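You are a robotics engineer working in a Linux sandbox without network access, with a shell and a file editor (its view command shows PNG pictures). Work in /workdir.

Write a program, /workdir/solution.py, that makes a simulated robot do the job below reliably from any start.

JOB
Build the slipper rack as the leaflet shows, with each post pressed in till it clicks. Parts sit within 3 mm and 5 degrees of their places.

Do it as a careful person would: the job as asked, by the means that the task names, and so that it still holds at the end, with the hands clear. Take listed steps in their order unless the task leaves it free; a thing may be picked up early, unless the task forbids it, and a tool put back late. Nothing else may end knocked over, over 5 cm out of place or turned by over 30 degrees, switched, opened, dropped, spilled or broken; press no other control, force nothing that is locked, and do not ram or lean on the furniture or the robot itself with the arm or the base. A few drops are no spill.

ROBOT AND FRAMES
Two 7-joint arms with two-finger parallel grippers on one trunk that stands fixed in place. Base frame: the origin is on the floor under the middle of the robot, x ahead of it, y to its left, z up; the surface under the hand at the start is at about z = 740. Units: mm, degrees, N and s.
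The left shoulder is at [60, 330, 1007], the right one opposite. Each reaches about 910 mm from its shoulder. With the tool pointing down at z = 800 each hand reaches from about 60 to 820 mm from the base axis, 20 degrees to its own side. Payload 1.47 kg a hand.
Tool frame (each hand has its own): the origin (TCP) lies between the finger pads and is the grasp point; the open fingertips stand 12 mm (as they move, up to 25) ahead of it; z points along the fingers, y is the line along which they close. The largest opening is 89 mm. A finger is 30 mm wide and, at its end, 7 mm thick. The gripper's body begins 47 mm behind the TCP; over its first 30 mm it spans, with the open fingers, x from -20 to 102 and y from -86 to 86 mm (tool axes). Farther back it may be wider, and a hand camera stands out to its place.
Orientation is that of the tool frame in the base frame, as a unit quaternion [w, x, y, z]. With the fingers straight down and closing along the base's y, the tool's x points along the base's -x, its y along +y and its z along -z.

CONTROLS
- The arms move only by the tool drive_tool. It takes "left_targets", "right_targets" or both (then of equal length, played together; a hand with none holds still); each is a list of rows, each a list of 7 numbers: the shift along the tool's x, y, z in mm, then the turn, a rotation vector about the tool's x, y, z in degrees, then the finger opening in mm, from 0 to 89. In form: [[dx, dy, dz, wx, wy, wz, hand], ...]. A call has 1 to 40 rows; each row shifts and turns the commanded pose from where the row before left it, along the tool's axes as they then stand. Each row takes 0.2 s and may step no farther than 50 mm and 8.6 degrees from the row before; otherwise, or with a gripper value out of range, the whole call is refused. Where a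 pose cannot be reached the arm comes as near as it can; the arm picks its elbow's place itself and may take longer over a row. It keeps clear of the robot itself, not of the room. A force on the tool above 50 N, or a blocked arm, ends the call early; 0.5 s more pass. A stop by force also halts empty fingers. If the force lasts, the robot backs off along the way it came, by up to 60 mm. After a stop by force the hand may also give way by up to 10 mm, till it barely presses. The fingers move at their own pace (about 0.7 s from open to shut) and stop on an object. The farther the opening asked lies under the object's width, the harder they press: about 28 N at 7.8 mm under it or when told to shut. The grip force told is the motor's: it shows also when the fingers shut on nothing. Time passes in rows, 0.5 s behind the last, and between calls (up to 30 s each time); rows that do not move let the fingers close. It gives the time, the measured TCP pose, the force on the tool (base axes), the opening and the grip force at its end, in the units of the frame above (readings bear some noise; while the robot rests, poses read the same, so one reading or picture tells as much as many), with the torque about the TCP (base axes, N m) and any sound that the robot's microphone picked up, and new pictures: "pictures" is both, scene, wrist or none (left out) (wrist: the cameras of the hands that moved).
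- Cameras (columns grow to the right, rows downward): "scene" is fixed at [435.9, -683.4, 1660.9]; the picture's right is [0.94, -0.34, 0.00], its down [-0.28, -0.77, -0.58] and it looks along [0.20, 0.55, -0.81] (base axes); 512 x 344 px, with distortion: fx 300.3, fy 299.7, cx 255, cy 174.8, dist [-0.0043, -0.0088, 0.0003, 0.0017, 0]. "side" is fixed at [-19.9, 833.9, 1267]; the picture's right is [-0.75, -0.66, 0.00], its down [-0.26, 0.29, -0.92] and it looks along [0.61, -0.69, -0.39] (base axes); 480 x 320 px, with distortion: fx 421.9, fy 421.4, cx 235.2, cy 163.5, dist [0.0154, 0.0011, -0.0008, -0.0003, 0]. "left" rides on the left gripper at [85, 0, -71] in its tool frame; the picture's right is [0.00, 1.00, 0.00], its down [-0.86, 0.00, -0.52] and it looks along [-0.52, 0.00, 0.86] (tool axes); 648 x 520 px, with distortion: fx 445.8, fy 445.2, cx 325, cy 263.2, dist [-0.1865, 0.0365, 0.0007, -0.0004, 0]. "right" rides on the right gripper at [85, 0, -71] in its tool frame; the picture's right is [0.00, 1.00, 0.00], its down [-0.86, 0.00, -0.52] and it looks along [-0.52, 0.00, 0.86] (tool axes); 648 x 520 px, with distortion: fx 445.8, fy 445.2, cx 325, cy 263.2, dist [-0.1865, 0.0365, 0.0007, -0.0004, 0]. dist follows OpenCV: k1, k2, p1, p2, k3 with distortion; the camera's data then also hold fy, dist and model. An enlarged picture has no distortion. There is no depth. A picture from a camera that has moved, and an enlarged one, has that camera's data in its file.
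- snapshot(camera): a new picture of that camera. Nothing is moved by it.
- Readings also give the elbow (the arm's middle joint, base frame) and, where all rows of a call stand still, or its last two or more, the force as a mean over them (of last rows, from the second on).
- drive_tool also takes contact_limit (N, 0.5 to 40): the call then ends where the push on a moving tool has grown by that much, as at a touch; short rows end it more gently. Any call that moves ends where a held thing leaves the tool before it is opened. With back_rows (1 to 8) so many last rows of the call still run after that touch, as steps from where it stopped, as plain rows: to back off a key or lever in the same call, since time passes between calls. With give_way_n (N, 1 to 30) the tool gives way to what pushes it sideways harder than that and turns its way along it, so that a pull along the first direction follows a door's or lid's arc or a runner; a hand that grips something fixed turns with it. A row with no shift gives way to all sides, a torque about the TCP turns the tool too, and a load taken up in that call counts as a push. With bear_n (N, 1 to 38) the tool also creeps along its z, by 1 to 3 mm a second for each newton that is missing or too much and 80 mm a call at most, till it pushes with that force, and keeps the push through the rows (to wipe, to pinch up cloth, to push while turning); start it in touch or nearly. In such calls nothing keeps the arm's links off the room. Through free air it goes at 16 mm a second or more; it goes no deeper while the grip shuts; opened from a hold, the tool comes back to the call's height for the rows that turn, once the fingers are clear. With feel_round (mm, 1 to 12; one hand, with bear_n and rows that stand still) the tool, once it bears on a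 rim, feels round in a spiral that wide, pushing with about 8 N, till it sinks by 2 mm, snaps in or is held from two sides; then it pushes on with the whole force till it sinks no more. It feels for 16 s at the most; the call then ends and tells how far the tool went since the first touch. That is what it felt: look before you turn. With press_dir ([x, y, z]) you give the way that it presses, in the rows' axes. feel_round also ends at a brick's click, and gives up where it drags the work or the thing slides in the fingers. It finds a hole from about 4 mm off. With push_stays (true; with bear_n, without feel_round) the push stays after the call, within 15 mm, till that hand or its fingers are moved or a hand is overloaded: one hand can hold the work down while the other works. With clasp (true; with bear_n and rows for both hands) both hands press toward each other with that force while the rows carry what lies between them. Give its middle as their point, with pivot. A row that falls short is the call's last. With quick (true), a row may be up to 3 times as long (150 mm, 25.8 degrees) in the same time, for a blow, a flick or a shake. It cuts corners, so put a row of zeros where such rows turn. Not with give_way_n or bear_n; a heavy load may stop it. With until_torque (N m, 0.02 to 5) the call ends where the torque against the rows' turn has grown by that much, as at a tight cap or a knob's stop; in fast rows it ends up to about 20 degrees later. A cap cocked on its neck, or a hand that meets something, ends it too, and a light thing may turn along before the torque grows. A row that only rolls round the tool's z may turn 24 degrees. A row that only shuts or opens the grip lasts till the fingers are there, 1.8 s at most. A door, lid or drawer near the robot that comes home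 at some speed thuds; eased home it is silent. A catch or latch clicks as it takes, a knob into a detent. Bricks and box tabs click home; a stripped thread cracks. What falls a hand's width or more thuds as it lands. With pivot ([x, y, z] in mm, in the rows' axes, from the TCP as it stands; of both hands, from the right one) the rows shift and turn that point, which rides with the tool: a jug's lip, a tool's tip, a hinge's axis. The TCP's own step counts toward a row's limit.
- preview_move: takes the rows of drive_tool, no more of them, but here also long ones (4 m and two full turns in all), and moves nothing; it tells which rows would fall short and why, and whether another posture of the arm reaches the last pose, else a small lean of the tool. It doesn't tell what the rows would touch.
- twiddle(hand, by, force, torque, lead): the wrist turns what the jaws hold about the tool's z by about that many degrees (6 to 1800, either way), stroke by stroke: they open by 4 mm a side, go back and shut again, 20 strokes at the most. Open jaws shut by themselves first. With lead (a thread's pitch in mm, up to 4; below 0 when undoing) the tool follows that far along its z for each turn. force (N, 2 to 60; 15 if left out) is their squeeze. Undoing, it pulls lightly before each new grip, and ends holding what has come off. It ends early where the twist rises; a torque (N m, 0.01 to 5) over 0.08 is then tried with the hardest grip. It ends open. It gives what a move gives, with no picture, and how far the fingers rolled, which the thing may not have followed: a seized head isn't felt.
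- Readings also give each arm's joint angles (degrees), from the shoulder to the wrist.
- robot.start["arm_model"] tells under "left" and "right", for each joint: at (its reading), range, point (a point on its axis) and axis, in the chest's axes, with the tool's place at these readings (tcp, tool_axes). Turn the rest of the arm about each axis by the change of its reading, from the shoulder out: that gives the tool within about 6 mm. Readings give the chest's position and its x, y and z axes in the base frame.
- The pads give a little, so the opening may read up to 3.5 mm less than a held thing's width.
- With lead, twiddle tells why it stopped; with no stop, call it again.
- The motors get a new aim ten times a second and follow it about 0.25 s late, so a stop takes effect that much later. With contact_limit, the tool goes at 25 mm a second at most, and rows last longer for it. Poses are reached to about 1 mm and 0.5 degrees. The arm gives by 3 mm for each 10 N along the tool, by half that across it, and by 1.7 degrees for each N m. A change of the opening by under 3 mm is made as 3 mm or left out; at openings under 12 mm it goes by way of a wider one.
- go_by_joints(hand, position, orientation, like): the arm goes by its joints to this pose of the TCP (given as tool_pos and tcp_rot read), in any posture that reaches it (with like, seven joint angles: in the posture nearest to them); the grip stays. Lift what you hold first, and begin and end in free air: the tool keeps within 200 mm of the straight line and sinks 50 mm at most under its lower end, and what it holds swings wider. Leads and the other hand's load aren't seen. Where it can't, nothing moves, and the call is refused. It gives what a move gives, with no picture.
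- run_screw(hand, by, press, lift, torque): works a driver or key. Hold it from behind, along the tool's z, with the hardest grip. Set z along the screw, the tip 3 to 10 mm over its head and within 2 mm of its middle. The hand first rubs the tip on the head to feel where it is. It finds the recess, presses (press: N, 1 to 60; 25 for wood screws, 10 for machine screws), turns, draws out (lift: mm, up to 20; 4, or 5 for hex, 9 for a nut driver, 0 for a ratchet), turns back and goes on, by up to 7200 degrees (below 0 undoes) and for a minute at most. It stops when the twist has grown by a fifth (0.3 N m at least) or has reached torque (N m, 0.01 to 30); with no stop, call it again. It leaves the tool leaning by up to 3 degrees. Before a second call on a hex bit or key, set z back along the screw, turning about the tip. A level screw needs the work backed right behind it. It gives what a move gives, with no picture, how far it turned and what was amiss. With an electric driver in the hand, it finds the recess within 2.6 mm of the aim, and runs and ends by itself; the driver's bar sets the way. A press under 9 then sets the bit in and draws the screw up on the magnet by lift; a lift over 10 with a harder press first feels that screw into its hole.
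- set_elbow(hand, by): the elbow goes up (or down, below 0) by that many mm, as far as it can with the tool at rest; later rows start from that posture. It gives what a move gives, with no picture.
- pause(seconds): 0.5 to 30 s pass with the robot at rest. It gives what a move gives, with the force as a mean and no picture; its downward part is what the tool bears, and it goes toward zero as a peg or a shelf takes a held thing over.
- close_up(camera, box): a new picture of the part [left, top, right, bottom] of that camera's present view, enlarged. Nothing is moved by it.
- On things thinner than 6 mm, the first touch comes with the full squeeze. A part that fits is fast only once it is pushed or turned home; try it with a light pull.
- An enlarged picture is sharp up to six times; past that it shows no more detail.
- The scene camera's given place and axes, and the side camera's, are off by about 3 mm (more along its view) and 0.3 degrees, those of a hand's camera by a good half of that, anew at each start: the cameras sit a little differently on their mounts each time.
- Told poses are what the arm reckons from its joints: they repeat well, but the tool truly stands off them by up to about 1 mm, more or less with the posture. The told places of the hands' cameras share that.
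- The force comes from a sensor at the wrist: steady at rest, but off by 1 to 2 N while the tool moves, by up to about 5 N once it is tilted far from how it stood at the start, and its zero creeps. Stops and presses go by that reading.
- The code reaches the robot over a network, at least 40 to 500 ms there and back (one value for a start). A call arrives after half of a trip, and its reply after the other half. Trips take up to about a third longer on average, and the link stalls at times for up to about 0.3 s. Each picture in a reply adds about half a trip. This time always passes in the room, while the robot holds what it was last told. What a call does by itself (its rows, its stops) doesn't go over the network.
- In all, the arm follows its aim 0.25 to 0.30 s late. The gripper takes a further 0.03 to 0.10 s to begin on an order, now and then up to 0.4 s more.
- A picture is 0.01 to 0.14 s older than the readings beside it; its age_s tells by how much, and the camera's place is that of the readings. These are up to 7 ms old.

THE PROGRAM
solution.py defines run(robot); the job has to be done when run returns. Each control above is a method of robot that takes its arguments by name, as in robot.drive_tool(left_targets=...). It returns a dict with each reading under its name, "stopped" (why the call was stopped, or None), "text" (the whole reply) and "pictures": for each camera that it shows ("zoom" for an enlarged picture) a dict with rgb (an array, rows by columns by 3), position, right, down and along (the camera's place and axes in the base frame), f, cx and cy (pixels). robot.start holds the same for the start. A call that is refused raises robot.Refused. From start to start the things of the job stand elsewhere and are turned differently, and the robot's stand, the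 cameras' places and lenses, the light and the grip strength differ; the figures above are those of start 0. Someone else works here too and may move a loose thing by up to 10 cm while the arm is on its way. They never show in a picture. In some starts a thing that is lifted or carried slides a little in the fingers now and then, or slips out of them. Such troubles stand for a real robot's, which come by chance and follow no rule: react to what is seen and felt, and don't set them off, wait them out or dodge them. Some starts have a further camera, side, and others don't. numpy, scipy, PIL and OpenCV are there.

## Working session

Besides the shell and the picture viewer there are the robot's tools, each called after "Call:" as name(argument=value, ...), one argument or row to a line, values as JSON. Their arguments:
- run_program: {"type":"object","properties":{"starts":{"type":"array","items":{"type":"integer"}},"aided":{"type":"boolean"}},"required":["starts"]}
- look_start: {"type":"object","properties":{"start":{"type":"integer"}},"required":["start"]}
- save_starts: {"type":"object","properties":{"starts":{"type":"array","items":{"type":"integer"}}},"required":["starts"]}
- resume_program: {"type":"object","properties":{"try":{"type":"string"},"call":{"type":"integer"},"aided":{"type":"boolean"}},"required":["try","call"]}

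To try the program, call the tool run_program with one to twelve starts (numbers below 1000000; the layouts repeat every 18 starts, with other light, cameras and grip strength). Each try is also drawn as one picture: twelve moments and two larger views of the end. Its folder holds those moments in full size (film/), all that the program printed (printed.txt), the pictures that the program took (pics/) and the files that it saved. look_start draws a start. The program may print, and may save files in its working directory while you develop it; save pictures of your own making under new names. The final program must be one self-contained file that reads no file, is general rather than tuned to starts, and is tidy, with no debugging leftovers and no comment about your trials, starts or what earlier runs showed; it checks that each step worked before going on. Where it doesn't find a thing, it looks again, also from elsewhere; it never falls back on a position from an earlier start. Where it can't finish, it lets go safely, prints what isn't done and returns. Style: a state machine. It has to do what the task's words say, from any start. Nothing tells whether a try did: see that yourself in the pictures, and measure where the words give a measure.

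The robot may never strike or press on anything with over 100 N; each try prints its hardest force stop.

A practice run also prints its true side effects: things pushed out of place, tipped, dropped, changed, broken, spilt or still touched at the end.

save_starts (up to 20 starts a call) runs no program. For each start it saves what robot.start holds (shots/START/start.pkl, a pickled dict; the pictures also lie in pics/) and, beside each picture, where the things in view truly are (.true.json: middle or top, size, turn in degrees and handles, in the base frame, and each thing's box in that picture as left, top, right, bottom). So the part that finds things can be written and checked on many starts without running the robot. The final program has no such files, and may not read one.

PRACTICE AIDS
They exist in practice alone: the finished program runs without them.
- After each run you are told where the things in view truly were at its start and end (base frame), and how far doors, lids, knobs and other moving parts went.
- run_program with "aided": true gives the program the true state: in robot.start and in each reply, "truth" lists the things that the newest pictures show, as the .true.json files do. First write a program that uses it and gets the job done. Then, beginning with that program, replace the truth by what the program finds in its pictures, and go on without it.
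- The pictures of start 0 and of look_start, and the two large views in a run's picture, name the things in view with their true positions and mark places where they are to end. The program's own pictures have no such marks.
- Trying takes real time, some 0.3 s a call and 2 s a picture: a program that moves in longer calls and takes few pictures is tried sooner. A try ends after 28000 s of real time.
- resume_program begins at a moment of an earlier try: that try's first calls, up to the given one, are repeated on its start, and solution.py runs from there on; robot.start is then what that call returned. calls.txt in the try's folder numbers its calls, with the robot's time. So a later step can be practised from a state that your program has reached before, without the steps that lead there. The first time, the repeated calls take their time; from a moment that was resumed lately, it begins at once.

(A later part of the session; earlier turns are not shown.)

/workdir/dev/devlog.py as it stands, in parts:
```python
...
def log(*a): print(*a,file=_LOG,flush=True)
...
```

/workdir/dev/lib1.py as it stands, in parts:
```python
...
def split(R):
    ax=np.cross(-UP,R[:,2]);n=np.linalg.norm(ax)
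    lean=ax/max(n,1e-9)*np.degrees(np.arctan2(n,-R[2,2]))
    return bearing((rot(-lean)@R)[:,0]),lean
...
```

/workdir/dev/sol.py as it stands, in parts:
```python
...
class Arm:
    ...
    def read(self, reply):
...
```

Call:
run_program(
  starts=[136,137,138,139,140,141,142,143,144,145,146,147],
)

```text
start 136: the program ran to its end; ended at 1153 s after 492 calls; force stops 0; side effects: none; picture: runs/042_start136/film.png
truly, at the start (base frame, mm): rack base middle [665.0, 82.0, 753.0], turned 111.0 degrees; teal side piece middle [441.0, 381.0, 761.0], turned 1.0 degrees; teal side piece middle [547.0, 534.0, 761.0], turned 168.0 degrees; shelf rod middle [625.0, -146.0, 762.0], turned 90.0 degrees; shelf rod middle [625.0, -184.0, 762.0], turned 90.0 degrees; shelf rod middle [625.0, -226.0, 762.0], turned 90.0 degrees; pink side piece middle [867.0, 545.0, 754.0], turned -93.0 degrees; pink side piece middle [634.0, 499.0, 754.0], turned -163.0 degrees; shelf rod middle [625.0, -266.0, 762.0], turned 90.0 degrees; shelf rod middle [625.0, -304.0, 762.0], turned 90.0 degrees; shelf rod middle [625.0, -344.0, 762.0], turned 90.0 degrees; rack post middle [720.0, 470.0, 799.0], turned -90.0 degrees; rack post middle [720.0, 420.0, 799.0], turned -90.0 degrees; rack post middle [720.0, 370.0, 799.0], turned -90.0 degrees; rack post middle [720.0, 320.0, 799.0], turned -90.0 degrees; rack post middle [770.0, 470.0, 799.0], turned -90.0 degrees
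truly, at the end (base frame, mm): rack base middle [515.0, 107.0, 753.0], turned 90.0 degrees; teal side piece middle [515.0, -43.0, 862.0], turned 90.0 degrees; teal side piece middle [515.0, 257.0, 862.0], turned -90.0 degrees; shelf rod middle [556.0, 107.0, 865.0], turned -180.0 degrees; shelf rod middle [515.0, 108.0, 865.0], turned -180.0 degrees; shelf rod middle [472.0, 108.0, 865.0], turned -180.0 degrees; pink side piece middle [514.0, 257.0, 972.0], turned -90.0 degrees; pink side piece middle [515.0, -43.0, 972.0], turned 90.0 degrees; shelf rod middle [557.0, 107.0, 982.0], turned -180.0 degrees; shelf rod middle [514.0, 108.0, 982.0], turned -180.0 degrees; shelf rod middle [472.0, 106.0, 982.0], turned -180.0 degrees; rack post middle [590.0, -43.0, 805.0], turned -170.0 degrees; rack post middle [590.0, 257.0, 805.0], turned -150.0 degrees; rack post middle [440.0, -43.0, 922.0], turned -130.0 degrees; rack post middle [440.0, -43.0, 805.0], turned -89.0 degrees; rack post middle [440.0, 257.0, 805.0], turned -150.0 degrees
The rack is built.

start 137: the program ran to its end; ended at 1088 s after 486 calls; force stops 0; side effects: none; picture: runs/042_start137/film.png
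truly, at the start (base frame, mm): rack base middle [553.0, 60.0, 753.0], turned -88.0 degrees; teal side piece middle [429.0, 342.0, 761.0], turned -7.0 degrees; teal side piece middle [485.0, 345.0, 761.0], turned 0.0 degrees; shelf rod middle [575.0, -196.0, 762.0], turned 90.0 degrees; shelf rod middle [575.0, -234.0, 762.0], turned 90.0 degrees; shelf rod middle [575.0, -276.0, 762.0], turned 90.0 degrees; pink side piece middle [538.0, 349.0, 754.0], turned -2.0 degrees; pink side piece middle [603.0, 343.0, 754.0], turned -1.0 degrees; shelf rod middle [575.0, -316.0, 762.0], turned 90.0 degrees; shelf rod middle [575.0, -354.0, 762.0], turned 90.0 degrees; shelf rod middle [575.0, -394.0, 762.0], turned 90.0 degrees; rack post middle [670.0, 420.0, 799.0], turned -90.0 degrees; rack post middle [670.0, 370.0, 799.0], turned -90.0 degrees; rack post middle [670.0, 320.0, 799.0], turned -90.0 degrees; rack post middle [670.0, 270.0, 799.0], turned -90.0 degrees; rack post middle [720.0, 420.0, 799.0], turned -90.0 degrees
truly, at the end (base frame, mm): rack base middle [476.0, 38.0, 753.0], turned -90.0 degrees; teal side piece middle [476.0, 189.0, 862.0], turned -90.0 degrees; teal side piece middle [476.0, -112.0, 862.0], turned 90.0 degrees; shelf rod middle [518.0, 39.0, 865.0], turned 180.0 degrees; shelf rod middle [476.0, 38.0, 865.0], turned 180.0 degrees; shelf rod middle [434.0, 39.0, 865.0], turned 180.0 degrees; pink side piece middle [475.0, -112.0, 972.0], turned 90.0 degrees; pink side piece middle [476.0, 189.0, 972.0], turned -90.0 degrees; shelf rod middle [518.0, 38.0, 982.0], turned 180.0 degrees; shelf rod middle [475.0, 38.0, 982.0], turned 180.0 degrees; shelf rod middle [434.0, 37.0, 982.0], turned 180.0 degrees; rack post middle [402.0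, 189.0, 805.0], turned -130.0 degrees; rack post middle [401.0, -111.0, 805.0], turned 159.0 degrees; rack post middle [551.0, -112.0, 805.0], turned -90.0 degrees; rack post middle [552.0, 188.0, 805.0], turned -111.0 degrees; rack post middle [401.0, 189.0, 922.0], turned -110.0 degrees
The rack is built.

start 138: the program ran to its end; ended at 1337 s after 554 calls; force stops 0; side effects: none; picture: runs/042_start138/film.png
truly, at the start (base frame, mm): rack base middle [637.0, 158.0, 753.0], turned 81.0 degrees; teal side piece middle [432.0, 196.0, 761.0], turned -42.0 degrees; teal side piece middle [607.0, 542.0, 761.0], turned -7.0 degrees; shelf rod middle [575.0, -96.0, 762.0], turned 90.0 degrees; shelf rod middle [575.0, -134.0, 762.0], turned 90.0 degrees; shelf rod middle [575.0, -176.0, 762.0], turned 90.0 degrees; pink side piece middle [476.0, 535.0, 754.0], turned -93.0 degrees; pink side piece middle [846.0, 421.0, 754.0], turned 26.0 degrees; shelf rod middle [575.0, -216.0, 762.0], turned 90.0 degrees; shelf rod middle [575.0, -254.0, 762.0], turned 90.0 degrees; shelf rod middle [575.0, -294.0, 762.0], turned 90.0 degrees; rack post middle [670.0, 520.0, 799.0], turned -90.0 degrees; rack post middle [670.0, 470.0, 799.0], turned -90.0 degrees; rack post middle [670.0, 420.0, 799.0], turned -90.0 degrees; rack post middle [670.0, 370.0, 799.0], turned -90.0 degrees; rack post middle [720.0, 520.0, 799.0], turned -90.0 degrees
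truly, at the end (base frame, mm): rack base middle [468.0, 165.0, 753.0], turned 90.0 degrees; teal side piece middle [468.0, 315.0, 862.0], turned -90.0 degrees; teal side piece middle [468.0, 15.0, 862.0], turned 90.0 degrees; shelf rod middle [510.0, 164.0, 865.0], turned -180.0 degrees; shelf rod middle [468.0, 166.0, 865.0], turned -180.0 degrees; shelf rod middle [426.0, 165.0, 865.0], turned -180.0 degrees; pink side piece middle [469.0, 15.0, 972.0], turned 90.0 degrees; pink side piece middle [468.0, 315.0, 972.0], turned -90.0 degrees; shelf rod middle [511.0, 164.0, 982.0], turned -180.0 degrees; shelf rod middle [468.0, 164.0, 982.0], turned 180.0 degrees; shelf rod middle [427.0, 165.0, 982.0], turned 180.0 degrees; rack post middle [543.0, 15.0, 805.0], turned -170.0 degrees; rack post middle [393.0, 15.0, 805.0], turned -170.0 degrees; rack post middle [543.0, 315.0, 922.0], turned -110.0 degrees; rack post middle [543.0, 15.0, 922.0], turned -169.0 degrees; rack post middle [543.0, 315.0, 805.0], turned -131.0 degrees
Trouble: the teal is not where it was.
The rack is built.

start 139: the program ran to its end; ended at 1249 s after 566 calls; force stops 0; side effects: none; picture: runs/042_start139/film.png
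truly, at the start (base frame, mm): rack base middle [582.0, 11.0, 753.0], turned -85.0 degrees; teal side piece middle [436.0, 159.0, 761.0], turned 8.0 degrees; teal side piece middle [746.0, 523.0, 761.0], turned 105.0 degrees; shelf rod middle [575.0, -196.0, 762.0], turned 90.0 degrees; shelf rod middle [575.0, -234.0, 762.0], turned 90.0 degrees; shelf rod middle [575.0, -276.0, 762.0], turned 90.0 degrees; pink side piece middle [463.0, 394.0, 754.0], turned 152.0 degrees; pink side piece middle [566.0, 309.0, 754.0], turned -12.0 degrees; shelf rod middle [575.0, -316.0, 762.0], turned 90.0 degrees; shelf rod middle [575.0, -354.0, 762.0], turned 90.0 degrees; shelf rod middle [575.0, -394.0, 762.0], turned 90.0 degrees; rack post middle [670.0, 420.0, 799.0], turned -90.0 degrees; rack post middle [670.0, 370.0, 799.0], turned -90.0 degrees; rack post middle [670.0, 320.0, 799.0], turned -90.0 degrees; rack post middle [670.0, 270.0, 799.0], turned -90.0 degrees; rack post middle [720.0, 420.0, 799.0], turned -90.0 degrees
truly, at the end (base frame, mm): rack base middle [468.0, 80.0, 753.0], turned -90.0 degrees; teal side piece middle [468.0, -69.0, 862.0], turned 90.0 degrees; teal side piece middle [467.0, 231.0, 862.0], turned -90.0 degrees; shelf rod middle [510.0, 80.0, 865.0], turned -180.0 degrees; shelf rod middle [468.0, 80.0, 865.0], turned -180.0 degrees; shelf rod middle [426.0, 80.0, 865.0], turned -180.0 degrees; pink side piece middle [469.0, -70.0, 972.0], turned 90.0 degrees; pink side piece middle [468.0, 231.0, 972.0], turned -90.0 degrees; shelf rod middle [511.0, 80.0, 982.0], turned -180.0 degrees; shelf rod middle [469.0, 81.0, 982.0], turned -180.0 degrees; shelf rod middle [427.0, 80.0, 982.0], turned -180.0 degrees; rack post middle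 [393.0, -70.0, 805.0], turned 170.0 degrees; rack post middle [542.0, 231.0, 805.0], turned -138.0 degrees; rack post middle [393.0, -70.0, 922.0], turned -150.0 degrees; rack post middle [543.0, -69.0, 922.0], turned -90.0 degrees; rack post middle [543.0, -69.0, 805.0], turned -170.0 degrees
Trouble: the fingers did not get hold of the pink.
The rack is built.

start 140: the program ran to its end; ended at 1113 s after 495 calls; force stops 0; side effects: none; picture: runs/042_start140/film.png
truly, at the start (base frame, mm): rack base middle [621.0, 110.0, 753.0], turned -151.0 degrees; teal side piece middle [470.0, 433.0, 761.0], turned -178.0 degrees; teal side piece middle [536.0, 483.0, 761.0], turned 2.0 degrees; shelf rod middle [625.0, -96.0, 762.0], turned 90.0 degrees; shelf rod middle [625.0, -134.0, 762.0], turned 90.0 degrees; shelf rod middle [625.0, -176.0, 762.0], turned 90.0 degrees; pink side piece middle [590.0, 445.0, 754.0], turned 0.0 degrees; pink side piece middle [641.0, 538.0, 754.0], turned 180.0 degrees; shelf rod middle [625.0, -216.0, 762.0], turned 90.0 degrees; shelf rod middle [625.0, -254.0, 762.0], turned 90.0 degrees; shelf rod middle [625.0, -294.0, 762.0], turned 90.0 degrees; rack post middle [720.0, 520.0, 799.0], turned -90.0 degrees; rack post middle [720.0, 470.0, 799.0], turned -90.0 degrees; rack post middle [720.0, 420.0, 799.0], turned -90.0 degrees; rack post middle [720.0, 370.0, 799.0], turned -90.0 degrees; rack post middle [770.0, 520.0, 799.0], turned -90.0 degrees
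truly, at the end (base frame, mm): rack base middle [515.0, 124.0, 753.0], turned 90.0 degrees; teal side piece middle [515.0, -26.0, 862.0], turned 90.0 degrees; teal side piece middle [514.0, 274.0, 862.0], turned -90.0 degrees; shelf rod middle [557.0, 124.0, 865.0], turned -180.0 degrees; shelf rod middle [515.0, 123.0, 865.0], turned -180.0 degrees; shelf rod middle [473.0, 123.0, 865.0], turned -180.0 degrees; pink side piece middle [515.0, -26.0, 972.0], turned 90.0 degrees; pink side piece middle [514.0, 274.0, 972.0], turned -90.0 degrees; shelf rod middle [556.0, 126.0, 982.0], turned -180.0 degrees; shelf rod middle [514.0, 124.0, 982.0], turned -180.0 degrees; shelf rod middle [472.0, 124.0, 982.0], turned -180.0 degrees; rack post middle [441.0, -26.0, 805.0], turned -150.0 degrees; rack post middle [591.0, -26.0, 805.0], turned -170.0 degrees; rack post middle [590.0, 274.0, 805.0], turned -150.0 degrees; rack post middle [440.0, 274.0, 805.0], turned -89.0 degrees; rack post middle [439.0, 274.0, 922.0], turned -110.0 degrees
The rack is built.

start 141: the program ran to its end; ended at 1464 s after 559 calls; force stops 0; side effects: none; picture: runs/042_start141/film.png
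truly, at the start (base frame, mm): rack base middle [644.0, 40.0, 753.0], turned 38.0 degrees; teal side piece middle [469.0, 379.0, 761.0], turned 170.0 degrees; teal side piece middle [540.0, 328.0, 761.0], turned -1.0 degrees; shelf rod middle [625.0, -196.0, 762.0], turned 90.0 degrees; shelf rod middle [625.0, -234.0, 762.0], turned 90.0 degrees; shelf rod middle [625.0, -276.0, 762.0], turned 90.0 degrees; pink side piece middle [616.0, 356.0, 754.0], turned -14.0 degrees; pink side piece middle [837.0, 528.0, 754.0], turned 99.0 degrees; shelf rod middle [625.0, -316.0, 762.0], turned 90.0 degrees; shelf rod middle [625.0, -354.0, 762.0], turned 90.0 degrees; shelf rod middle [625.0, -394.0, 762.0], turned 90.0 degrees; rack post middle [720.0, 420.0, 799.0], turned -90.0 degrees; rack post middle [720.0, 370.0, 799.0], turned -90.0 degrees; rack post middle [720.0, 320.0, 799.0], turned -90.0 degrees; rack post middle [720.0, 270.0, 799.0], turned -90.0 degrees; rack post middle [770.0, 420.0, 799.0], turned -90.0 degrees
truly, at the end (base frame, mm): rack base middle [539.0, 53.0, 753.0], turned -93.0 degrees; teal side piece middle [546.0, 202.0, 862.0], turned -93.0 degrees; teal side piece middle [532.0, -97.0, 862.0], turned 87.0 degrees; shelf rod middle [581.0, 51.0, 865.0], turned 178.0 degrees; shelf rod middle [539.0, 53.0, 865.0], turned 178.0 degrees; shelf rod middle [497.0, 55.0, 865.0], turned 178.0 degrees; pink side piece middle [532.0, -97.0, 972.0], turned 87.0 degrees; pink side piece middle [546.0, 203.0, 972.0], turned -93.0 degrees; shelf rod middle [580.0, 51.0, 982.0], turned 177.0 degrees; shelf rod middle [538.0, 53.0, 982.0], turned 177.0 degrees; shelf rod middle [496.0, 54.0, 982.0], turned 177.0 degrees; rack post middle [471.0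, 206.0, 805.0], turned -112.0 degrees; rack post middle [457.0, -94.0, 805.0], turned -173.0 degrees; rack post middle [607.0, -101.0, 805.0], turned -172.0 degrees; rack post middle [621.0, 199.0, 805.0], turned -92.0 degrees; rack post middle [471.0, 206.0, 922.0], turned -113.0 degrees
Trouble: the rack is not where it was.
The rack is built.

start 142: the program ran to its end; ended at 1210 s after 548 calls; force stops 0; side effects: none; picture: runs/042_start142/film.png
truly, at the start (base frame, mm): rack base middle [644.0, 21.0, 753.0], turned 168.0 degrees; teal side piece middle [462.0, 285.0, 761.0], turned 179.0 degrees; teal side piece middle [514.0, 338.0, 761.0], turned 2.0 degrees; shelf rod middle [625.0, -246.0, 762.0], turned 90.0 degrees; shelf rod middle [625.0, -284.0, 762.0], turned 90.0 degrees; shelf rod middle [625.0, -326.0, 762.0], turned 90.0 degrees; pink side piece middle [603.0, 286.0, 754.0], turned 1.0 degrees; pink side piece middle [660.0, 293.0, 754.0], turned -177.0 degrees; shelf rod middle [625.0, -366.0, 762.0], turned 90.0 degrees; shelf rod middle [625.0, -404.0, 762.0], turned 90.0 degrees; shelf rod middle [625.0, -444.0, 762.0], turned 90.0 degrees; rack post middle [720.0, 370.0, 799.0], turned -90.0 degrees; rack post middle [720.0, 320.0, 799.0], turned -90.0 degrees; rack post middle [720.0, 270.0, 799.0], turned -90.0 degrees; rack post middle [720.0, 220.0, 799.0], turned -90.0 degrees; rack post middle [770.0, 370.0, 799.0], turned -90.0 degrees
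truly, at the end (base frame, mm): rack base middle [525.0, 11.0, 753.0], turned 90.0 degrees; teal side piece middle [524.0, 161.0, 862.0], turned -90.0 degrees; teal side piece middle [525.0, -139.0, 862.0], turned 90.0 degrees; shelf rod middle [566.0, 11.0, 865.0], turned -180.0 degrees; shelf rod middle [525.0, 11.0, 865.0], turned -180.0 degrees; shelf rod middle [483.0, 10.0, 865.0], turned -180.0 degrees; pink side piece middle [526.0, -140.0, 972.0], turned 90.0 degrees; pink side piece middle [524.0, 161.0, 972.0], turned -89.0 degrees; shelf rod middle [567.0, 10.0, 982.0], turned -180.0 degrees; shelf rod middle [525.0, 10.0, 982.0], turned -180.0 degrees; shelf rod middle [483.0, 9.0, 982.0], turned -180.0 degrees; rack post middle [599.0, 161.0, 805.0], turned -110.0 degrees; rack post middle [450.0, -139.0, 805.0], turned -80.0 degrees; rack post middle [449.0, 161.0, 805.0], turned -109.0 degrees; rack post middle [600.0, -139.0, 805.0], turned -101.0 degrees; rack post middle [449.0, 160.0, 922.0], turned -110.0 degrees
Trouble: the post slipped out of the fingers.
The rack is built.

start 143: the program ran to its end; ended at 1174 s after 514 calls; force stops 0; side effects: none; picture: runs/042_start143/film.png
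truly, at the start (base frame, mm): rack base middle [573.0, 40.0, 753.0], turned 25.0 degrees; teal side piece middle [405.0, 302.0, 761.0], turned 12.0 degrees; teal side piece middle [482.0, 384.0, 761.0], turned 5.0 degrees; shelf rod middle [575.0, -196.0, 762.0], turned 90.0 degrees; shelf rod middle [575.0, -234.0, 762.0], turned 90.0 degrees; shelf rod middle [575.0, -276.0, 762.0], turned 90.0 degrees; pink side piece middle [543.0, 356.0, 754.0], turned 5.0 degrees; pink side piece middle [615.0, 302.0, 754.0], turned -3.0 degrees; shelf rod middle [575.0, -316.0, 762.0], turned 90.0 degrees; shelf rod middle [575.0, -354.0, 762.0], turned 90.0 degrees; shelf rod middle [575.0, -394.0, 762.0], turned 90.0 degrees; rack post middle [670.0, 420.0, 799.0], turned -90.0 degrees; rack post middle [670.0, 370.0, 799.0], turned -90.0 degrees; rack post middle [670.0, 320.0, 799.0], turned -90.0 degrees; rack post middle [670.0, 270.0, 799.0], turned -90.0 degrees; rack post middle [720.0, 420.0, 799.0], turned -90.0 degrees
truly, at the end (base frame, mm): rack base middle [509.0, 45.0, 753.0], turned -102.0 degrees; teal side piece middle [478.0, -102.0, 862.0], turned 78.0 degrees; teal side piece middle [540.0, 191.0, 862.0], turned -102.0 degrees; shelf rod middle [550.0, 36.0, 865.0], turned 168.0 degrees; shelf rod middle [509.0, 44.0, 865.0], turned 168.0 degrees; shelf rod middle [468.0, 53.0, 865.0], turned 168.0 degrees; pink side piece middle [540.0, 191.0, 972.0], turned -102.0 degrees; pink side piece middle [479.0, -102.0, 972.0], turned 78.0 degrees; shelf rod middle [550.0, 37.0, 982.0], turned 168.0 degrees; shelf rod middle [509.0, 44.0, 982.0], turned 168.0 degrees; shelf rod middle [468.0, 53.0, 982.0], turned 168.0 degrees; rack post middle [613.0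, 176.0, 805.0], turned -122.0 degrees; rack post middle [405.0, -87.0, 805.0], turned 178.0 degrees; rack post middle [466.0, 207.0, 805.0], turned -101.0 degrees; rack post middle [552.0, -118.0, 805.0], turned -82.0 degrees; rack post middle [466.0, 207.0, 922.0], turned -122.0 degrees
Trouble: the fingers did not get hold of the pink.
The rack is built.

start 144: the program ran to its end; ended at 1367 s after 611 calls; force stops 0; side effects: none; picture: runs/042_start144/film.png
truly, at the start (base frame, mm): rack base middle [619.0, -156.0, 753.0], turned 173.0 degrees; teal side piece middle [472.0, 203.0, 761.0], turned 179.0 degrees; teal side piece middle [574.0, 217.0, 761.0], turned 0.0 degrees; shelf rod middle [625.0, -296.0, 762.0], turned 90.0 degrees; shelf rod middle [625.0, -334.0, 762.0], turned 90.0 degrees; shelf rod middle [625.0, -376.0, 762.0], turned 90.0 degrees; pink side piece middle [599.0, 417.0, 754.0], turned -111.0 degrees; pink side piece middle [639.0, 144.0, 754.0], turned -167.0 degrees; shelf rod middle [625.0, -416.0, 762.0], turned 90.0 degrees; shelf rod middle [625.0, -454.0, 762.0], turned 90.0 degrees; shelf rod middle [625.0, -494.0, 762.0], turned 90.0 degrees; rack post middle [720.0, 320.0, 799.0], turned -90.0 degrees; rack post middle [720.0, 270.0, 799.0], turned -90.0 degrees; rack post middle [720.0, 220.0, 799.0], turned -90.0 degrees; rack post middle [720.0, 170.0, 799.0], turned -90.0 degrees; rack post middle [770.0, 320.0, 799.0], turned -90.0 degrees
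truly, at the end (base frame, mm): rack base middle [514.0, 64.0, 753.0], turned 90.0 degrees; teal side piece middle [514.0, -86.0, 862.0], turned 90.0 degrees; teal side piece middle [515.0, 214.0, 862.0], turned -90.0 degrees; shelf rod middle [557.0, 65.0, 865.0], turned 180.0 degrees; shelf rod middle [515.0, 65.0, 865.0], turned 180.0 degrees; shelf rod middle [472.0, 65.0, 865.0], turned 180.0 degrees; pink side piece middle [516.0, 215.0, 972.0], turned -90.0 degrees; pink side piece middle [514.0, -86.0, 972.0], turned 89.0 degrees; shelf rod middle [557.0, 64.0, 982.0], turned 180.0 degrees; shelf rod middle [515.0, 65.0, 982.0], turned 179.0 degrees; shelf rod middle [473.0, 65.0, 982.0], turned 180.0 degrees; rack post middle [440.0, 215.0, 805.0], turned -150.0 degrees; rack post middle [589.0, -86.0, 922.0], turned -131.0 degrees; rack post middle [439.0, -85.0, 805.0], turned -82.0 degrees; rack post middle [589.0, -86.0, 805.0], turned -91.0 degrees; rack post middle [440.0, 215.0, 922.0], turned -111.0 degrees
Trouble: the rod slipped out of the fingers.
Trouble: the post is not where it was.
Trouble: a post is not to be seen.
The rack is built.

start 145: the program ran to its end; ended at 1274 s after 503 calls; force stops 0; side effects: none; picture: runs/042_start145/film.png
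truly, at the start (base frame, mm): rack base middle [600.0, 58.0, 753.0], turned -96.0 degrees; teal side piece middle [405.0, 366.0, 761.0], turned -7.0 degrees; teal side piece middle [438.0, 96.0, 761.0], turned 164.0 degrees; shelf rod middle [575.0, -196.0, 762.0], turned 90.0 degrees; shelf rod middle [575.0, -234.0, 762.0], turned 90.0 degrees; shelf rod middle [575.0, -276.0, 762.0], turned 90.0 degrees; pink side piece middle [548.0, 333.0, 754.0], turned 40.0 degrees; pink side piece middle [774.0, 475.0, 754.0], turned -98.0 degrees; shelf rod middle [575.0, -316.0, 762.0], turned 90.0 degrees; shelf rod middle [575.0, -354.0, 762.0], turned 90.0 degrees; shelf rod middle [575.0, -394.0, 762.0], turned 90.0 degrees; rack post middle [670.0, 420.0, 799.0], turned -90.0 degrees; rack post middle [670.0, 370.0, 799.0], turned -90.0 degrees; rack post middle [670.0, 320.0, 799.0], turned -90.0 degrees; rack post middle [670.0, 270.0, 799.0], turned -90.0 degrees; rack post middle [720.0, 420.0, 799.0], turned -90.0 degrees
truly, at the end (base frame, mm): rack base middle [468.0, 58.0, 753.0], turned -90.0 degrees; teal side piece middle [468.0, -92.0, 862.0], turned 90.0 degrees; teal side piece middle [468.0, 208.0, 862.0], turned -90.0 degrees; shelf rod middle [510.0, 57.0, 865.0], turned 180.0 degrees; shelf rod middle [468.0, 58.0, 865.0], turned 180.0 degrees; shelf rod middle [426.0, 58.0, 865.0], turned 180.0 degrees; pink side piece middle [468.0, -92.0, 972.0], turned 90.0 degrees; pink side piece middle [468.0, 208.0, 972.0], turned -90.0 degrees; shelf rod middle [510.0, 57.0, 982.0], turned 180.0 degrees; shelf rod middle [468.0, 58.0, 982.0], turned 180.0 degrees; shelf rod middle [426.0, 57.0, 982.0], turned 180.0 degrees; rack post middle [543.0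, -92.0, 805.0], turned -170.0 degrees; rack post middle [393.0, -92.0, 805.0], turned 170.0 degrees; rack post middle [393.0, -92.0, 922.0], turned -150.0 degrees; rack post middle [392.0, 208.0, 805.0], turned -70.0 degrees; rack post middle [542.0, 208.0, 805.0], turned -150.0 degrees
The rack is built.

start 146: the program ran to its end; ended at 1275 s after 524 calls; force stops 0; side effects: none; picture: runs/042_start146/film.png
truly, at the start (base frame, mm): rack base middle [635.0, 129.0, 753.0], turned -107.0 degrees; teal side piece middle [606.0, 621.0, 761.0], turned 67.0 degrees; teal side piece middle [507.0, 434.0, 761.0], turned -12.0 degrees; shelf rod middle [575.0, -96.0, 762.0], turned 90.0 degrees; shelf rod middle [575.0, -134.0, 762.0], turned 90.0 degrees; shelf rod middle [575.0, -176.0, 762.0], turned 90.0 degrees; pink side piece middle [418.0, 476.0, 754.0], turned 15.0 degrees; pink side piece middle [613.0, 425.0, 754.0], turned 167.0 degrees; shelf rod middle [575.0, -216.0, 762.0], turned 90.0 degrees; shelf rod middle [575.0, -254.0, 762.0], turned 90.0 degrees; shelf rod middle [575.0, -294.0, 762.0], turned 90.0 degrees; rack post middle [670.0, 520.0, 799.0], turned -90.0 degrees; rack post middle [670.0, 470.0, 799.0], turned -90.0 degrees; rack post middle [670.0, 420.0, 799.0], turned -90.0 degrees; rack post middle [670.0, 370.0, 799.0], turned -90.0 degrees; rack post middle [720.0, 520.0, 799.0], turned -90.0 degrees
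truly, at the end (base frame, mm): rack base middle [468.0, 144.0, 753.0], turned -90.0 degrees; teal side piece middle [469.0, 294.0, 862.0], turned -90.0 degrees; teal side piece middle [468.0, -6.0, 862.0], turned 90.0 degrees; shelf rod middle [510.0, 144.0, 865.0], turned 180.0 degrees; shelf rod middle [468.0, 144.0, 865.0], turned 180.0 degrees; shelf rod middle [426.0, 145.0, 865.0], turned 180.0 degrees; pink side piece middle [468.0, 294.0, 972.0], turned -90.0 degrees; pink side piece middle [467.0, -6.0, 972.0], turned 90.0 degrees; shelf rod middle [510.0, 145.0, 982.0], turned 180.0 degrees; shelf rod middle [468.0, 145.0, 982.0], turned 180.0 degrees; shelf rod middle [425.0, 145.0, 982.0], turned 180.0 degrees; rack post middle [543.0, -6.0, 805.0], turned -170.0 degrees; rack post middle [543.0, 294.0, 805.0], turned -130.0 degrees; rack post middle [393.0, 294.0, 805.0], turned -149.0 degrees; rack post middle [543.0, -6.0, 922.0], turned -131.0 degrees; rack post middle [393.0, -6.0, 805.0], turned 169.0 degrees
Trouble: the teal slipped out of the fingers.
The rack is built.

start 147: the program ran to its end; ended at 1193 s after 503 calls; force stops 0; side effects: none; picture: runs/042_start147/film.png
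truly, at the start (base frame, mm): rack base middle [603.0, 104.0, 753.0], turned -163.0 degrees; teal side piece middle [618.0, 294.0, 761.0], turned 85.0 degrees; teal side piece middle [527.0, 491.0, 761.0], turned -170.0 degrees; shelf rod middle [625.0, -96.0, 762.0], turned 90.0 degrees; shelf rod middle [625.0, -134.0, 762.0], turned 90.0 degrees; shelf rod middle [625.0, -176.0, 762.0], turned 90.0 degrees; pink side piece middle [592.0, 465.0, 754.0], turned 4.0 degrees; pink side piece middle [655.0, 522.0, 754.0], turned 173.0 degrees; shelf rod middle [625.0, -216.0, 762.0], turned 90.0 degrees; shelf rod middle [625.0, -254.0, 762.0], turned 90.0 degrees; shelf rod middle [625.0, -294.0, 762.0], turned 90.0 degrees; rack post middle [720.0, 520.0, 799.0], turned -90.0 degrees; rack post middle [720.0, 470.0, 799.0], turned -90.0 degrees; rack post middle [720.0, 420.0, 799.0], turned -90.0 degrees; rack post middle [720.0, 370.0, 799.0], turned -90.0 degrees; rack post middle [770.0, 520.0, 799.0], turned -90.0 degrees
truly, at the end (base frame, mm): rack base middle [516.0, 153.0, 753.0], turned 90.0 degrees; teal side piece middle [517.0, 303.0, 862.0], turned -90.0 degrees; teal side piece middle [516.0, 3.0, 862.0], turned 90.0 degrees; shelf rod middle [558.0, 154.0, 865.0], turned 180.0 degrees; shelf rod middle [516.0, 153.0, 865.0], turned 180.0 degrees; shelf rod middle [475.0, 154.0, 865.0], turned 180.0 degrees; pink side piece middle [516.0, 3.0, 972.0], turned 90.0 degrees; pink side piece middle [517.0, 303.0, 972.0], turned -90.0 degrees; shelf rod middle [558.0, 154.0, 982.0], turned 180.0 degrees; shelf rod middle [517.0, 154.0, 982.0], turned 180.0 degrees; shelf rod middle [475.0, 152.0, 982.0], turned 180.0 degrees; rack post middle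 [441.0, 4.0, 805.0], turned -151.0 degrees; rack post middle [591.0, 3.0, 805.0], turned -169.0 degrees; rack post middle [442.0, 304.0, 805.0], turned -110.0 degrees; rack post middle [592.0, 303.0, 805.0], turned -130.0 degrees; rack post middle [442.0, 303.0, 922.0], turned -110.0 degrees
The rack is built.
```

```bash
cd /workdir; for s in 136 137 138 139 140 141 142 143 144 145 146 147; do echo -n "$s: "; python - <<E
import re
L=[l.split()[1] for l in open('runs/042_start$s/log.txt') if l.startswith('>')]
T=open('runs/042_start$s/log.txt').read()
print('insert->align',sum(a=='insert' and b=='align' for a,b in zip(L,L[1:])),'press->press',sum(a=='press' and b=='press' for a,b in zip(L,L[1:])),'press->grasp',sum(a=='press' and b=='grasp' for a,b in zip(L,L[1:])),'snaps',sum('snap' in l or 'click' in l for l in T.split('\n') if '#' in l),'recover',L.count('recover'), 'heard', sorted(set(re.findall(r"heard[^']*",T))))
E
done
```

```text
136: insert->align 0 press->press 0 press->grasp 0 snaps 8 recover 0 heard ['heard: snap']
137: insert->align 0 press->press 0 press->grasp 0 snaps 8 recover 0 heard ['heard: snap']
138: insert->align 0 press->press 0 press->grasp 0 snaps 8 recover 1 heard ['heard: snap']
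139: insert->align 0 press->press 0 press->grasp 0 snaps 8 recover 1 heard ['heard: snap']
140: insert->align 0 press->press 0 press->grasp 0 snaps 8 recover 0 heard ['heard: snap']
141: insert->align 1 press->press 0 press->grasp 0 snaps 8 recover 1 heard ['heard: snap']
142: insert->align 0 press->press 0 press->grasp 0 snaps 8 recover 1 heard ['heard: snap', 'heard: thud']
143: insert->align 0 press->press 0 press->grasp 0 snaps 8 recover 1 heard ['heard: snap']
144: insert->align 0 press->press 0 press->grasp 0 snaps 8 recover 3 heard ['heard: snap', 'heard: thud']
145: insert->align 0 press->press 0 press->grasp 0 snaps 8 recover 0 heard ['heard: snap']
146: insert->align 0 press->press 0 press->grasp 0 snaps 8 recover 1 heard ['heard: snap', 'heard: thud']
147: insert->align 0 press->press 0 press->grasp 0 snaps 8 recover 0 heard ['heard: snap']
```

```bash
cd /workdir && for s in 139 143; do echo == $s; grep -v '#' runs/042_start$s/log.txt | grep -B8 -A22 '> recover' | cut -c1-170; done
```

```text
== 139
> insert t 891.8 call 403
> press t 901.3 call 408
> choose t 913.0 call 415
> find_rack t 913.0 call 415
   fit v[67] base black+teal+pink+cap [ 0.  -0.5  0.   0.   0.   0.3 -0.1] share 0.86 n 681 [466.7  80.1 740. ] h90.3 l0.0
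> locate t 916.9 call 417 pink [462.2 390.9 740. ] -> [-150.    0.  218.]
   fit v[68] pink pink [ 2.4  1.   0.   0.   0.  -0.1  0.2] share 0.86 n 318 [462.4 393.5 740. ] h62.1 l0.0
> grasp t 924.3 call 420
> recover t 931.2 call 424 the fingers did not get hold of the pink
> withdraw t 931.2 call 424
> survey t 932.9 call 425
   fit v[69] base black [-10.5 -14.4   0.    0.    0.   -1.7   0.1] share 0.14 n 44 [ 750.4 -474.5  740. ] h88.3 l0.0
   fit v[70] base black+teal+pink+cap [ 0.3 -1.5  0.   0.   0.  -0.3  0.2] share 0.71 n 408 [468.2  80.5 740. ] h90.0 l0.0
   fit v[72] pink pink [ 0.9 -0.2  0.   0.   0.  -0.7  0.1] share 0.98 n 395 [521.8 526.9 740. ] h113.3 l0.0
   fit v[71] pink pink [-0.   1.8  0.   0.   0.  -0.9 -2. ] share 0.84 n 189 [408.4 366.8 740. ] h62.1 l0.0
   presence p0.00 p0.00 p0.00 p0.00 p0.00 p0.05 p0.00 p0.00 r1.00 r1.00 r1.00 r0.00 r0.00 r0.00
> tidy t 966.8 call 441
   eye raised 45
   fit v[74, 75] pink pink [ 1.6  2.   7.6  0.   0.  -0.5 -0.5] share 0.71 n 446 [410.9 370.3 762. ] h62.5 l0.0
   fit v[74, 75] pink pink [-0.3  0.2  0.   0.   0.  -0.5  0. ] share 0.89 n 543 [411.7 367.9 754.5] h62.5 l0.0
   fit v[74, 75] pink pink [-0.3  1.4  4.5  0.   0.1 -0.5 -0. ] share 0.66 n 470 [410.6 368.4 758. ] h62.5 l0.1
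   fit v[74, 75] pink pink [-0.9  0.5  0.1  0.   0.  -0.5  0.4] share 0.50 n 352 [411.2 367.4 753.7] h62.5 l0.0
   fit v[74, 75] pink pink [-1.   0.8  2.4  0.   0.1 -0.5 -0.6] share 0.46 n 320 [410.8 367.4 755.2] h62.5 l0.1
   fit v[74, 75] pink pink [-1.7  0.3  0.1  0.   0.  -0.5 -0.4] share 0.38 n 262 [411.  366.6 752.9] h62.5 l0.0
   fit v[74, 75] pink pink [ 1.6 -1.7 -5.2  0.   0.1 -0.5 -0.4] share 0.40 n 272 [414.2 368.7 748.9] h62.5 l0.1
   fit v[74, 75] pink pink [-0.5 -0.8 -0.1  0.   0.  -0.5 -1.3] share 0.31 n 209 [412.4 367.2 754. ] h62.5 l0.0
   stray pink mid [411.7 367.9 754.5] axis [4.6 8.9 0. ] roll 0 notch 0.29
> choose t 979.8 call 445
> find_rack t 979.8 call 445
   fit v[76] base black+teal+pink+cap [-0.3  1.3  0.   0.   0.   0.3 -0.1] share 0.87 n 697 [466.9  80.1 740. ] h90.3 l0.0
> locate t 988.1 call 447 pink [411.1 368.2 740. ] -> [-150.   -0.  218.]
== 143
> insert t 859.3 call 379
> press t 869.8 call 384
> choose t 880.1 call 390
> find_rack t 880.1 call 390
   fit v[64] base black+teal+pink+cap [-0.1 -0.4  0.   0.   0.  -0.  -0.1] share 0.84 n 823 [509.9  44.7 740. ] h78.3 l0.0
> locate t 884.0 call 392 pink [542.9 354.5 740. ] -> [150.   0. 218.]
   fit v[65] pink pink [-2.1  0.5  0.   0.   0.   0.1  0.2] share 0.86 n 325 [543.2 356.7 740. ] h-85.3 l0.0
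> grasp t 893.0 call 395
> recover t 902.2 call 400 the fingers did not get hold of the pink
> withdraw t 902.2 call 400
> survey t 903.9 call 401
   fit v[67] base black [-3.2 -2.3  0.   0.   0.   0.1 -0.2] share 0.57 n 137 [509.6  44.4 740. ] h78.1 l0.0
   fit v[67] base black+teal+pink+cap [-0.6  0.2  0.   0.   0.  -0.1  0.1] share 0.82 n 695 [509.6  44.1 740. ] h78.1 l0.0
   fit v[68] pink pink [-1.3 -1.4  0.   0.   0.  -0.4 -0.9] share 0.92 n 180 [603.5 306.8 740. ] h95.6 l0.0
   presence p0.00 p0.00 p0.00 p0.00 p0.00 p0.00 p0.00 p0.00 r1.00 r1.00 r1.00 r0.00 r0.00 r0.04
> tidy t 938.2 call 415
   eye raised 45
   fit v[71, 72] pink pink [-1.8  1.1 11.3  0.   0.  -0.7 -0.7] share 0.55 n 350 [601.1 304.1 765.7] h95.3 l0.0
   fit v[71, 72] pink pink [ 0.7 -1.   0.2  0.   0.  -0.6 -0. ] share 0.56 n 346 [602.9 306.8 754.7] h95.4 l0.0
   fit v[71, 72] pink pink [ 0.2  0.4  6.1  0.   0.3 -0.6 -0.2] share 0.67 n 479 [601.5 306.1 759.6] h95.4 l0.3
   fit v[71, 72] pink pink [-0.3  1.7  0.1  0.   0.  -0.7  0.5] share 0.41 n 287 [600.4 305.5 753.7] h95.3 l0.0
   fit v[71, 72] pink pink [-0.7 -0.2  4.7  0.   0.2 -0.6 -0.7] share 0.44 n 303 [602.2 305.3 757.5] h95.4 l0.2
   fit v[71, 72] pink pink [ 0.3 -1.   0.1  0.   0.  -0.4 -0.5] share 0.28 n 195 [602.9 306.4 752.9] h95.6 l0.0
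   fit v[71, 72] pink pink [-3.4 -1.9 -4.9  0.   0.4 -0.5 -0.1] share 0.36 n 243 [604.2 302.9 749.3] h95.5 l0.4
   fit v[71, 72] pink pink [ 0.4 -2.1 -0.2  0.   0.  -0.6 -1.7] share 0.39 n 268 [604.1 306.7 754. ] h95.4 l0.0
   stray pink mid [601.6 306.6 754.7] axis [  0.9 -10.    0. ] roll 0 notch 0.37
> choose t 950.0 call 419
> find_rack t 950.0 call 419
   fit v[73] base black+teal+pink+cap [ 0.6  0.   0.   0.   0.   0.2 -0.1] share 0.83 n 823 [509.7  44.7 740. ] h78.3 l0.0
> locate t 960.5 call 422 pink [602.3 306.7 740. ] -> [150.   0. 218.]
   fit v[74] pink pink [0.4 0.2 0.  0.  0.  0.  0.2] share 0.86 n 321 [602.5 306.3 740. ] h-84.6 l0.0
```

```bash
cd /workdir && for s in 138 141 144; do echo == $s; grep -v '#' runs/042_start$s/log.txt | grep -B6 -A10 '> recover' | cut -c1-170; done; sed -n 298,326p src/g_builder.py
```

```text
== 138
> press t 429.2 call 167
> choose t 442.4 call 174
> find_rack t 442.4 call 174
   fit v[36] base black+teal+pink+cap [-0.6  0.   0.   0.   0.  -0.1 -0.2] share 0.88 n 399 [469.3 164.9 740. ] h90.1 l0.0
> locate t 447.1 call 176 teal [607.4 542.7 740. ] -> [-150.    0.  101.]
   fit v[37] teal teal [0. 0. 0. 0. 0. 0. 0.] share 0.00 n 0 [607.4 542.7 740. ] h-97.3 l0.0
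> recover t 455.4 call 179 the teal is not where it was
> withdraw t 455.4 call 179
> survey t 457.4 call 180
   fit v[40] base black [ 2.3  1.4  0.   0.   0.  -0.  -0.1] share 0.87 n 182 [468.6 164.3 740. ] h90.0 l0.0
   fit v[40] base black+teal+pink+cap [-0.6  0.7  0.   0.   0.  -0.1 -0.1] share 0.87 n 294 [468.6 164.3 740. ] h90.0 l0.0
   fit v[41] teal teal [-0.   0.5  0.   0.   0.  -1.2 -0.5] share 0.91 n 189 [595.5 622.  740. ] h82.8 l0.0
   fit v[41] teal teal [ 1.3  1.   0.   0.   0.  -0.4 -0.3] share 0.99 n 331 [500.3 640.1 740. ] h140.6 l0.0
   fit v[42] pink pink [ 0.1 -1.   0.   0.   0.  -0.8 -0.5] share 0.91 n 198 [846.9 420.6 740. ] h116.2 l0.0
   fit v[41] pink pink [-0.1 -0.3  0.   0.   0.   0.3 -0.6] share 0.93 n 213 [476.1 534.3 740. ] h177.3 l0.0
   presence p1.00 p1.00 p1.00 p1.00 p0.00 p0.00 p0.00 p0.00 r1.00 r1.00 r1.00 r1.00 r1.00 r1.00
> tidy t 499.6 call 197
== 141
> insert t 787.6 call 298
> align t 799.0 call 304
   fit v[52] post cap+bright [ 0.1  1.3  8.7 -0.2  0.7 -0.  -0.6] share 0.33 n 21 [ 572.4 -137.7  989.4] h-36.0 l10.7
   fit v[52] post cap+bright [ 0.   1.1  7.9 -0.2 -1.4 -0.  -0.4] share 0.49 n 30 [ 572.4 -137.5  990.1] h-36.0 l8.6
   fit v[52] post cap+bright [-0.2  1.  -0.2 -0.2 -0.8 -0.  -0.3] share 0.47 n 29 [ 571.1 -136.5  998.1] h-36.0 l9.2
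   fit v[52] base black+teal+pink+cap [ 6.8  2.4  0.   0.   0.  -0.4 -0.1] share 0.34 n 82 [ 590.2 -101.7  866. ] h84.1 l0.0
> recover t 802.8 call 306 the rack is not where it was
> withdraw t 802.8 call 306
> put_back t 806.0 call 307
> set_down t 806.0 call 307
> survey t 821.2 call 312
   fit v[54] base black [-5.3  3.   0.   0.   0.   0.4 -0.1] share 0.47 n 119 [538.7  52.9 740. ] h87.4 l0.0
   fit v[54] base black+teal+pink+cap [ 5.6 -6.4  0.   0.   0.   3.  -0.1] share 0.83 n 462 [538.7  53.  740. ] h87.5 l0.0
   fit v[57] pink pink [-1.7 -0.3  0.   0.   0.  -0.2  0.1] share 0.98 n 198 [838.4 527.4 740. ] h8.8 l0.0
   fit v[55] pink pink [ 2.1 -1.2  0.   0.   0.  -1.4 -0.8] share 0.94 n 202 [617.6 355.7 740. ] h76.6 l0.0
   presence p1.00 p0.00 p1.00 p0.00 p1.00 p0.00 p1.00 p0.00 r1.00 r1.00 r1.00 r0.00 r0.00 r0.00
> choose t 862.7 call 326
== 144
> find_rack t 631.4 call 283
   fit v[52] base black+teal+pink+cap [-0.3 -0.1  0.   0.   0.  -0.1 -0.1] share 0.93 n 218 [514.2  64.1 740. ] h89.6 l0.0
> locate t 634.7 call 285 rod [ 624.8 -374.3  762. ] -> [  0.   42.  124.5]
   fit v[53] rod steel [ 0.  -1.2  0.   0.   0.   0.   0. ] share 0.92 n 54 [ 624.8 -375.5  762. ] h-0.1 l0.0
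> grasp t 642.3 call 288
> align t 650.9 call 292
> recover t 653.3 call 293 the rod slipped out of the fingers
> withdraw t 653.3 call 293
> survey t 654.9 call 294
   fit v[54] base black [-10.4 -11.9   0.    0.    0.    0.7  -0.1] share 0.16 n 38 [ 799.9 -572.4  740. ] h90.7 l0.0
   fit v[55] base black+teal+pink+cap [ 0.6  0.1  0.   0.   0.   0.1 -0.1] share 0.84 n 455 [514.1  64.7 740. ] h89.7 l0.0
   fit v[58] pink pink [ 0.8  1.1  0.   0.   0.   0.2 -0. ] share 0.96 n 219 [598.9 419.3 740. ] h159.2 l0.0
   fit v[56] pink pink [-0.8 -0.1  0.   0.   0.  -0.5 -0.1] share 0.99 n 195 [620.6 329.5 740. ] h134.5 l0.0
   presence p0.00 p0.00 p0.58 p0.00 p1.00 p1.00 p1.00 p0.00 r1.00 r1.00 r0.99 r0.00 r0.45 r0.00
> tidy t 684.7 call 306
   fit v[59, 60] rod steel [-1.8  0.3 13.   0.   0.4 -0.6 -0.2] share 0.66 n 194 [ 672.2 -319.9  765. ] h5.4 l0.4
   stray rod mid [ 672.2 -319.9  761.5] axis [10.   0.9 -0.1] roll 0 notch -0.02
--
> grasp t 786.7 call 346
> align t 795.6 call 350
   fit v[67] base black+teal+pink+cap [ 0.1 -0.3  0.   0.   0.   0.  -0.1] share 0.89 n 412 [472.4  64.7 864.5] h89.6 l0.0
> insert t 801.5 call 352
> press t 812.6 call 357
> tidy t 822.2 call 363
> recover t 841.1 call 369 the post is not where it was
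> withdraw t 841.1 call 369
> survey t 844.2 call 370
   fit v[70] base black [-10.8 -16.    0.    0.    0.    0.4   0.1] share 0.18 n 39 [ 804.  -572.8  740. ] h90.4 l0.0
   fit v[71] base black+teal+pink+cap [ 0.3  0.4  0.   0.   0.   0.  -0. ] share 0.82 n 433 [514.   64.7 740. ] h89.7 l0.0
   fit v[74] pink pink [0.7 1.2 0.  0.  0.  0.1 0. ] share 0.97 n 220 [598.9 419.2 740. ] h159.1 l0.0
   fit v[72] pink pink [ 0.9  1.   0.   0.   0.  -0.5 -0.1] share 0.99 n 194 [620.6 329.9 740. ] h134.5 l0.0
   presence p0.00 p0.00 p0.50 p0.00 p1.00 p1.00 p1.00 p0.00 r0.98 r1.00 r0.99 r0.00 r0.00 r0.00
> recover t 880.5 call 385 a post is not to be seen
> withdraw t 880.5 call 385
> survey t 880.5 call 385
   fit v[77] base black [ 3.4  4.6  0.   0.   0.  -0.4 -0.2] share 0.65 n 150 [515.4  65.4 740. ] h89.6 l0.0
   fit v[77] base black+teal+pink+cap [ 1.  -1.3  0.   0.   0.  -0.1 -0.4] share 0.87 n 284 [515.3  65.7 740. ] h89.6 l0.0
   fit v[78] pink pink [ 0.6 -0.5  0.   0.   0.   0.1 -0.2] share 0.99 n 239 [599.6 418.7 740. ] h159.1 l0.0
   fit v[78] pink pink [ 0.9  0.4  0.   0.   0.  -0.5 -1.1] share 0.92 n 212 [619.1 328.4 740. ] h134.5 l0.0
   presence p0.00 p0.11 p1.00 p0.00 p1.00 p1.00 p1.00 p0.16 r1.00 r1.00 r0.99 r0.00 r0.00 r0.00
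> choose t 916.1 call 399
> find_rack t 916.1 call 399
   fit v[80] base black+teal+pink+cap [-0.8 -0.   0.   0.   0.   0.1 -0.1] share 0.79 n 350 [515.3  64.9 740. ] h89.7 l0.0
            contrast = notch_contrast([view], part.pose)
            if min(abs(contrast), notch_marks([view], part.pose, 0)) < NOTCHED or not fit.good(0.6):
                raise Trouble(f"the {part.shape.name} does not stand upright")
            if contrast < 0:
                part.pose = part.pose @ level((0, 0, 0), 180)
                return self.once_more(self.go_on)
        move.home = part.pose
        return self.grasp

    @staticmethod
    def over_rod_end(hand, rod):
        """The hand shifted to where its camera has a rod's nearer end in view."""
        end = rod.p - ROD_HALF * rod.R[:, 0] * np.sign(rod.R[:, 0] @ hand.R[:, 0])
        return Pose(end - hand.R @ (25, 0, 85), hand.R)

    def grasp(self):
        move, arm, part = self.move, self.move.arm, self.move.part
        grasp, held = part.pose @ move.grasp, Body(part.shape, move.hold)
        arm.travel(backed_off(grasp, 50), self.bodies(), open_to_take(part))
        if arm.winding > MOST_WINDING:
            arm.travel(backed_off(grasp, 50), self.bodies())
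        if arm.feel(grasp, 8, 4.0) or length(arm.pose.p - grasp.p) < 3:
            arm.set_grip(SHUT)
        if arm.grip != SHUT or abs(arm.opening - width_of(held)) > (7.5 if part in self.strays else 3.5):
            self.failed_grasps.append(grasp.p)
            arm.set_grip(open_to_take(part))
            arm.slide(backed_off(arm.pose, 50))
            raise Trouble(f"the fingers did not get hold of the {part.shape.name}")
        arm.held = held
```

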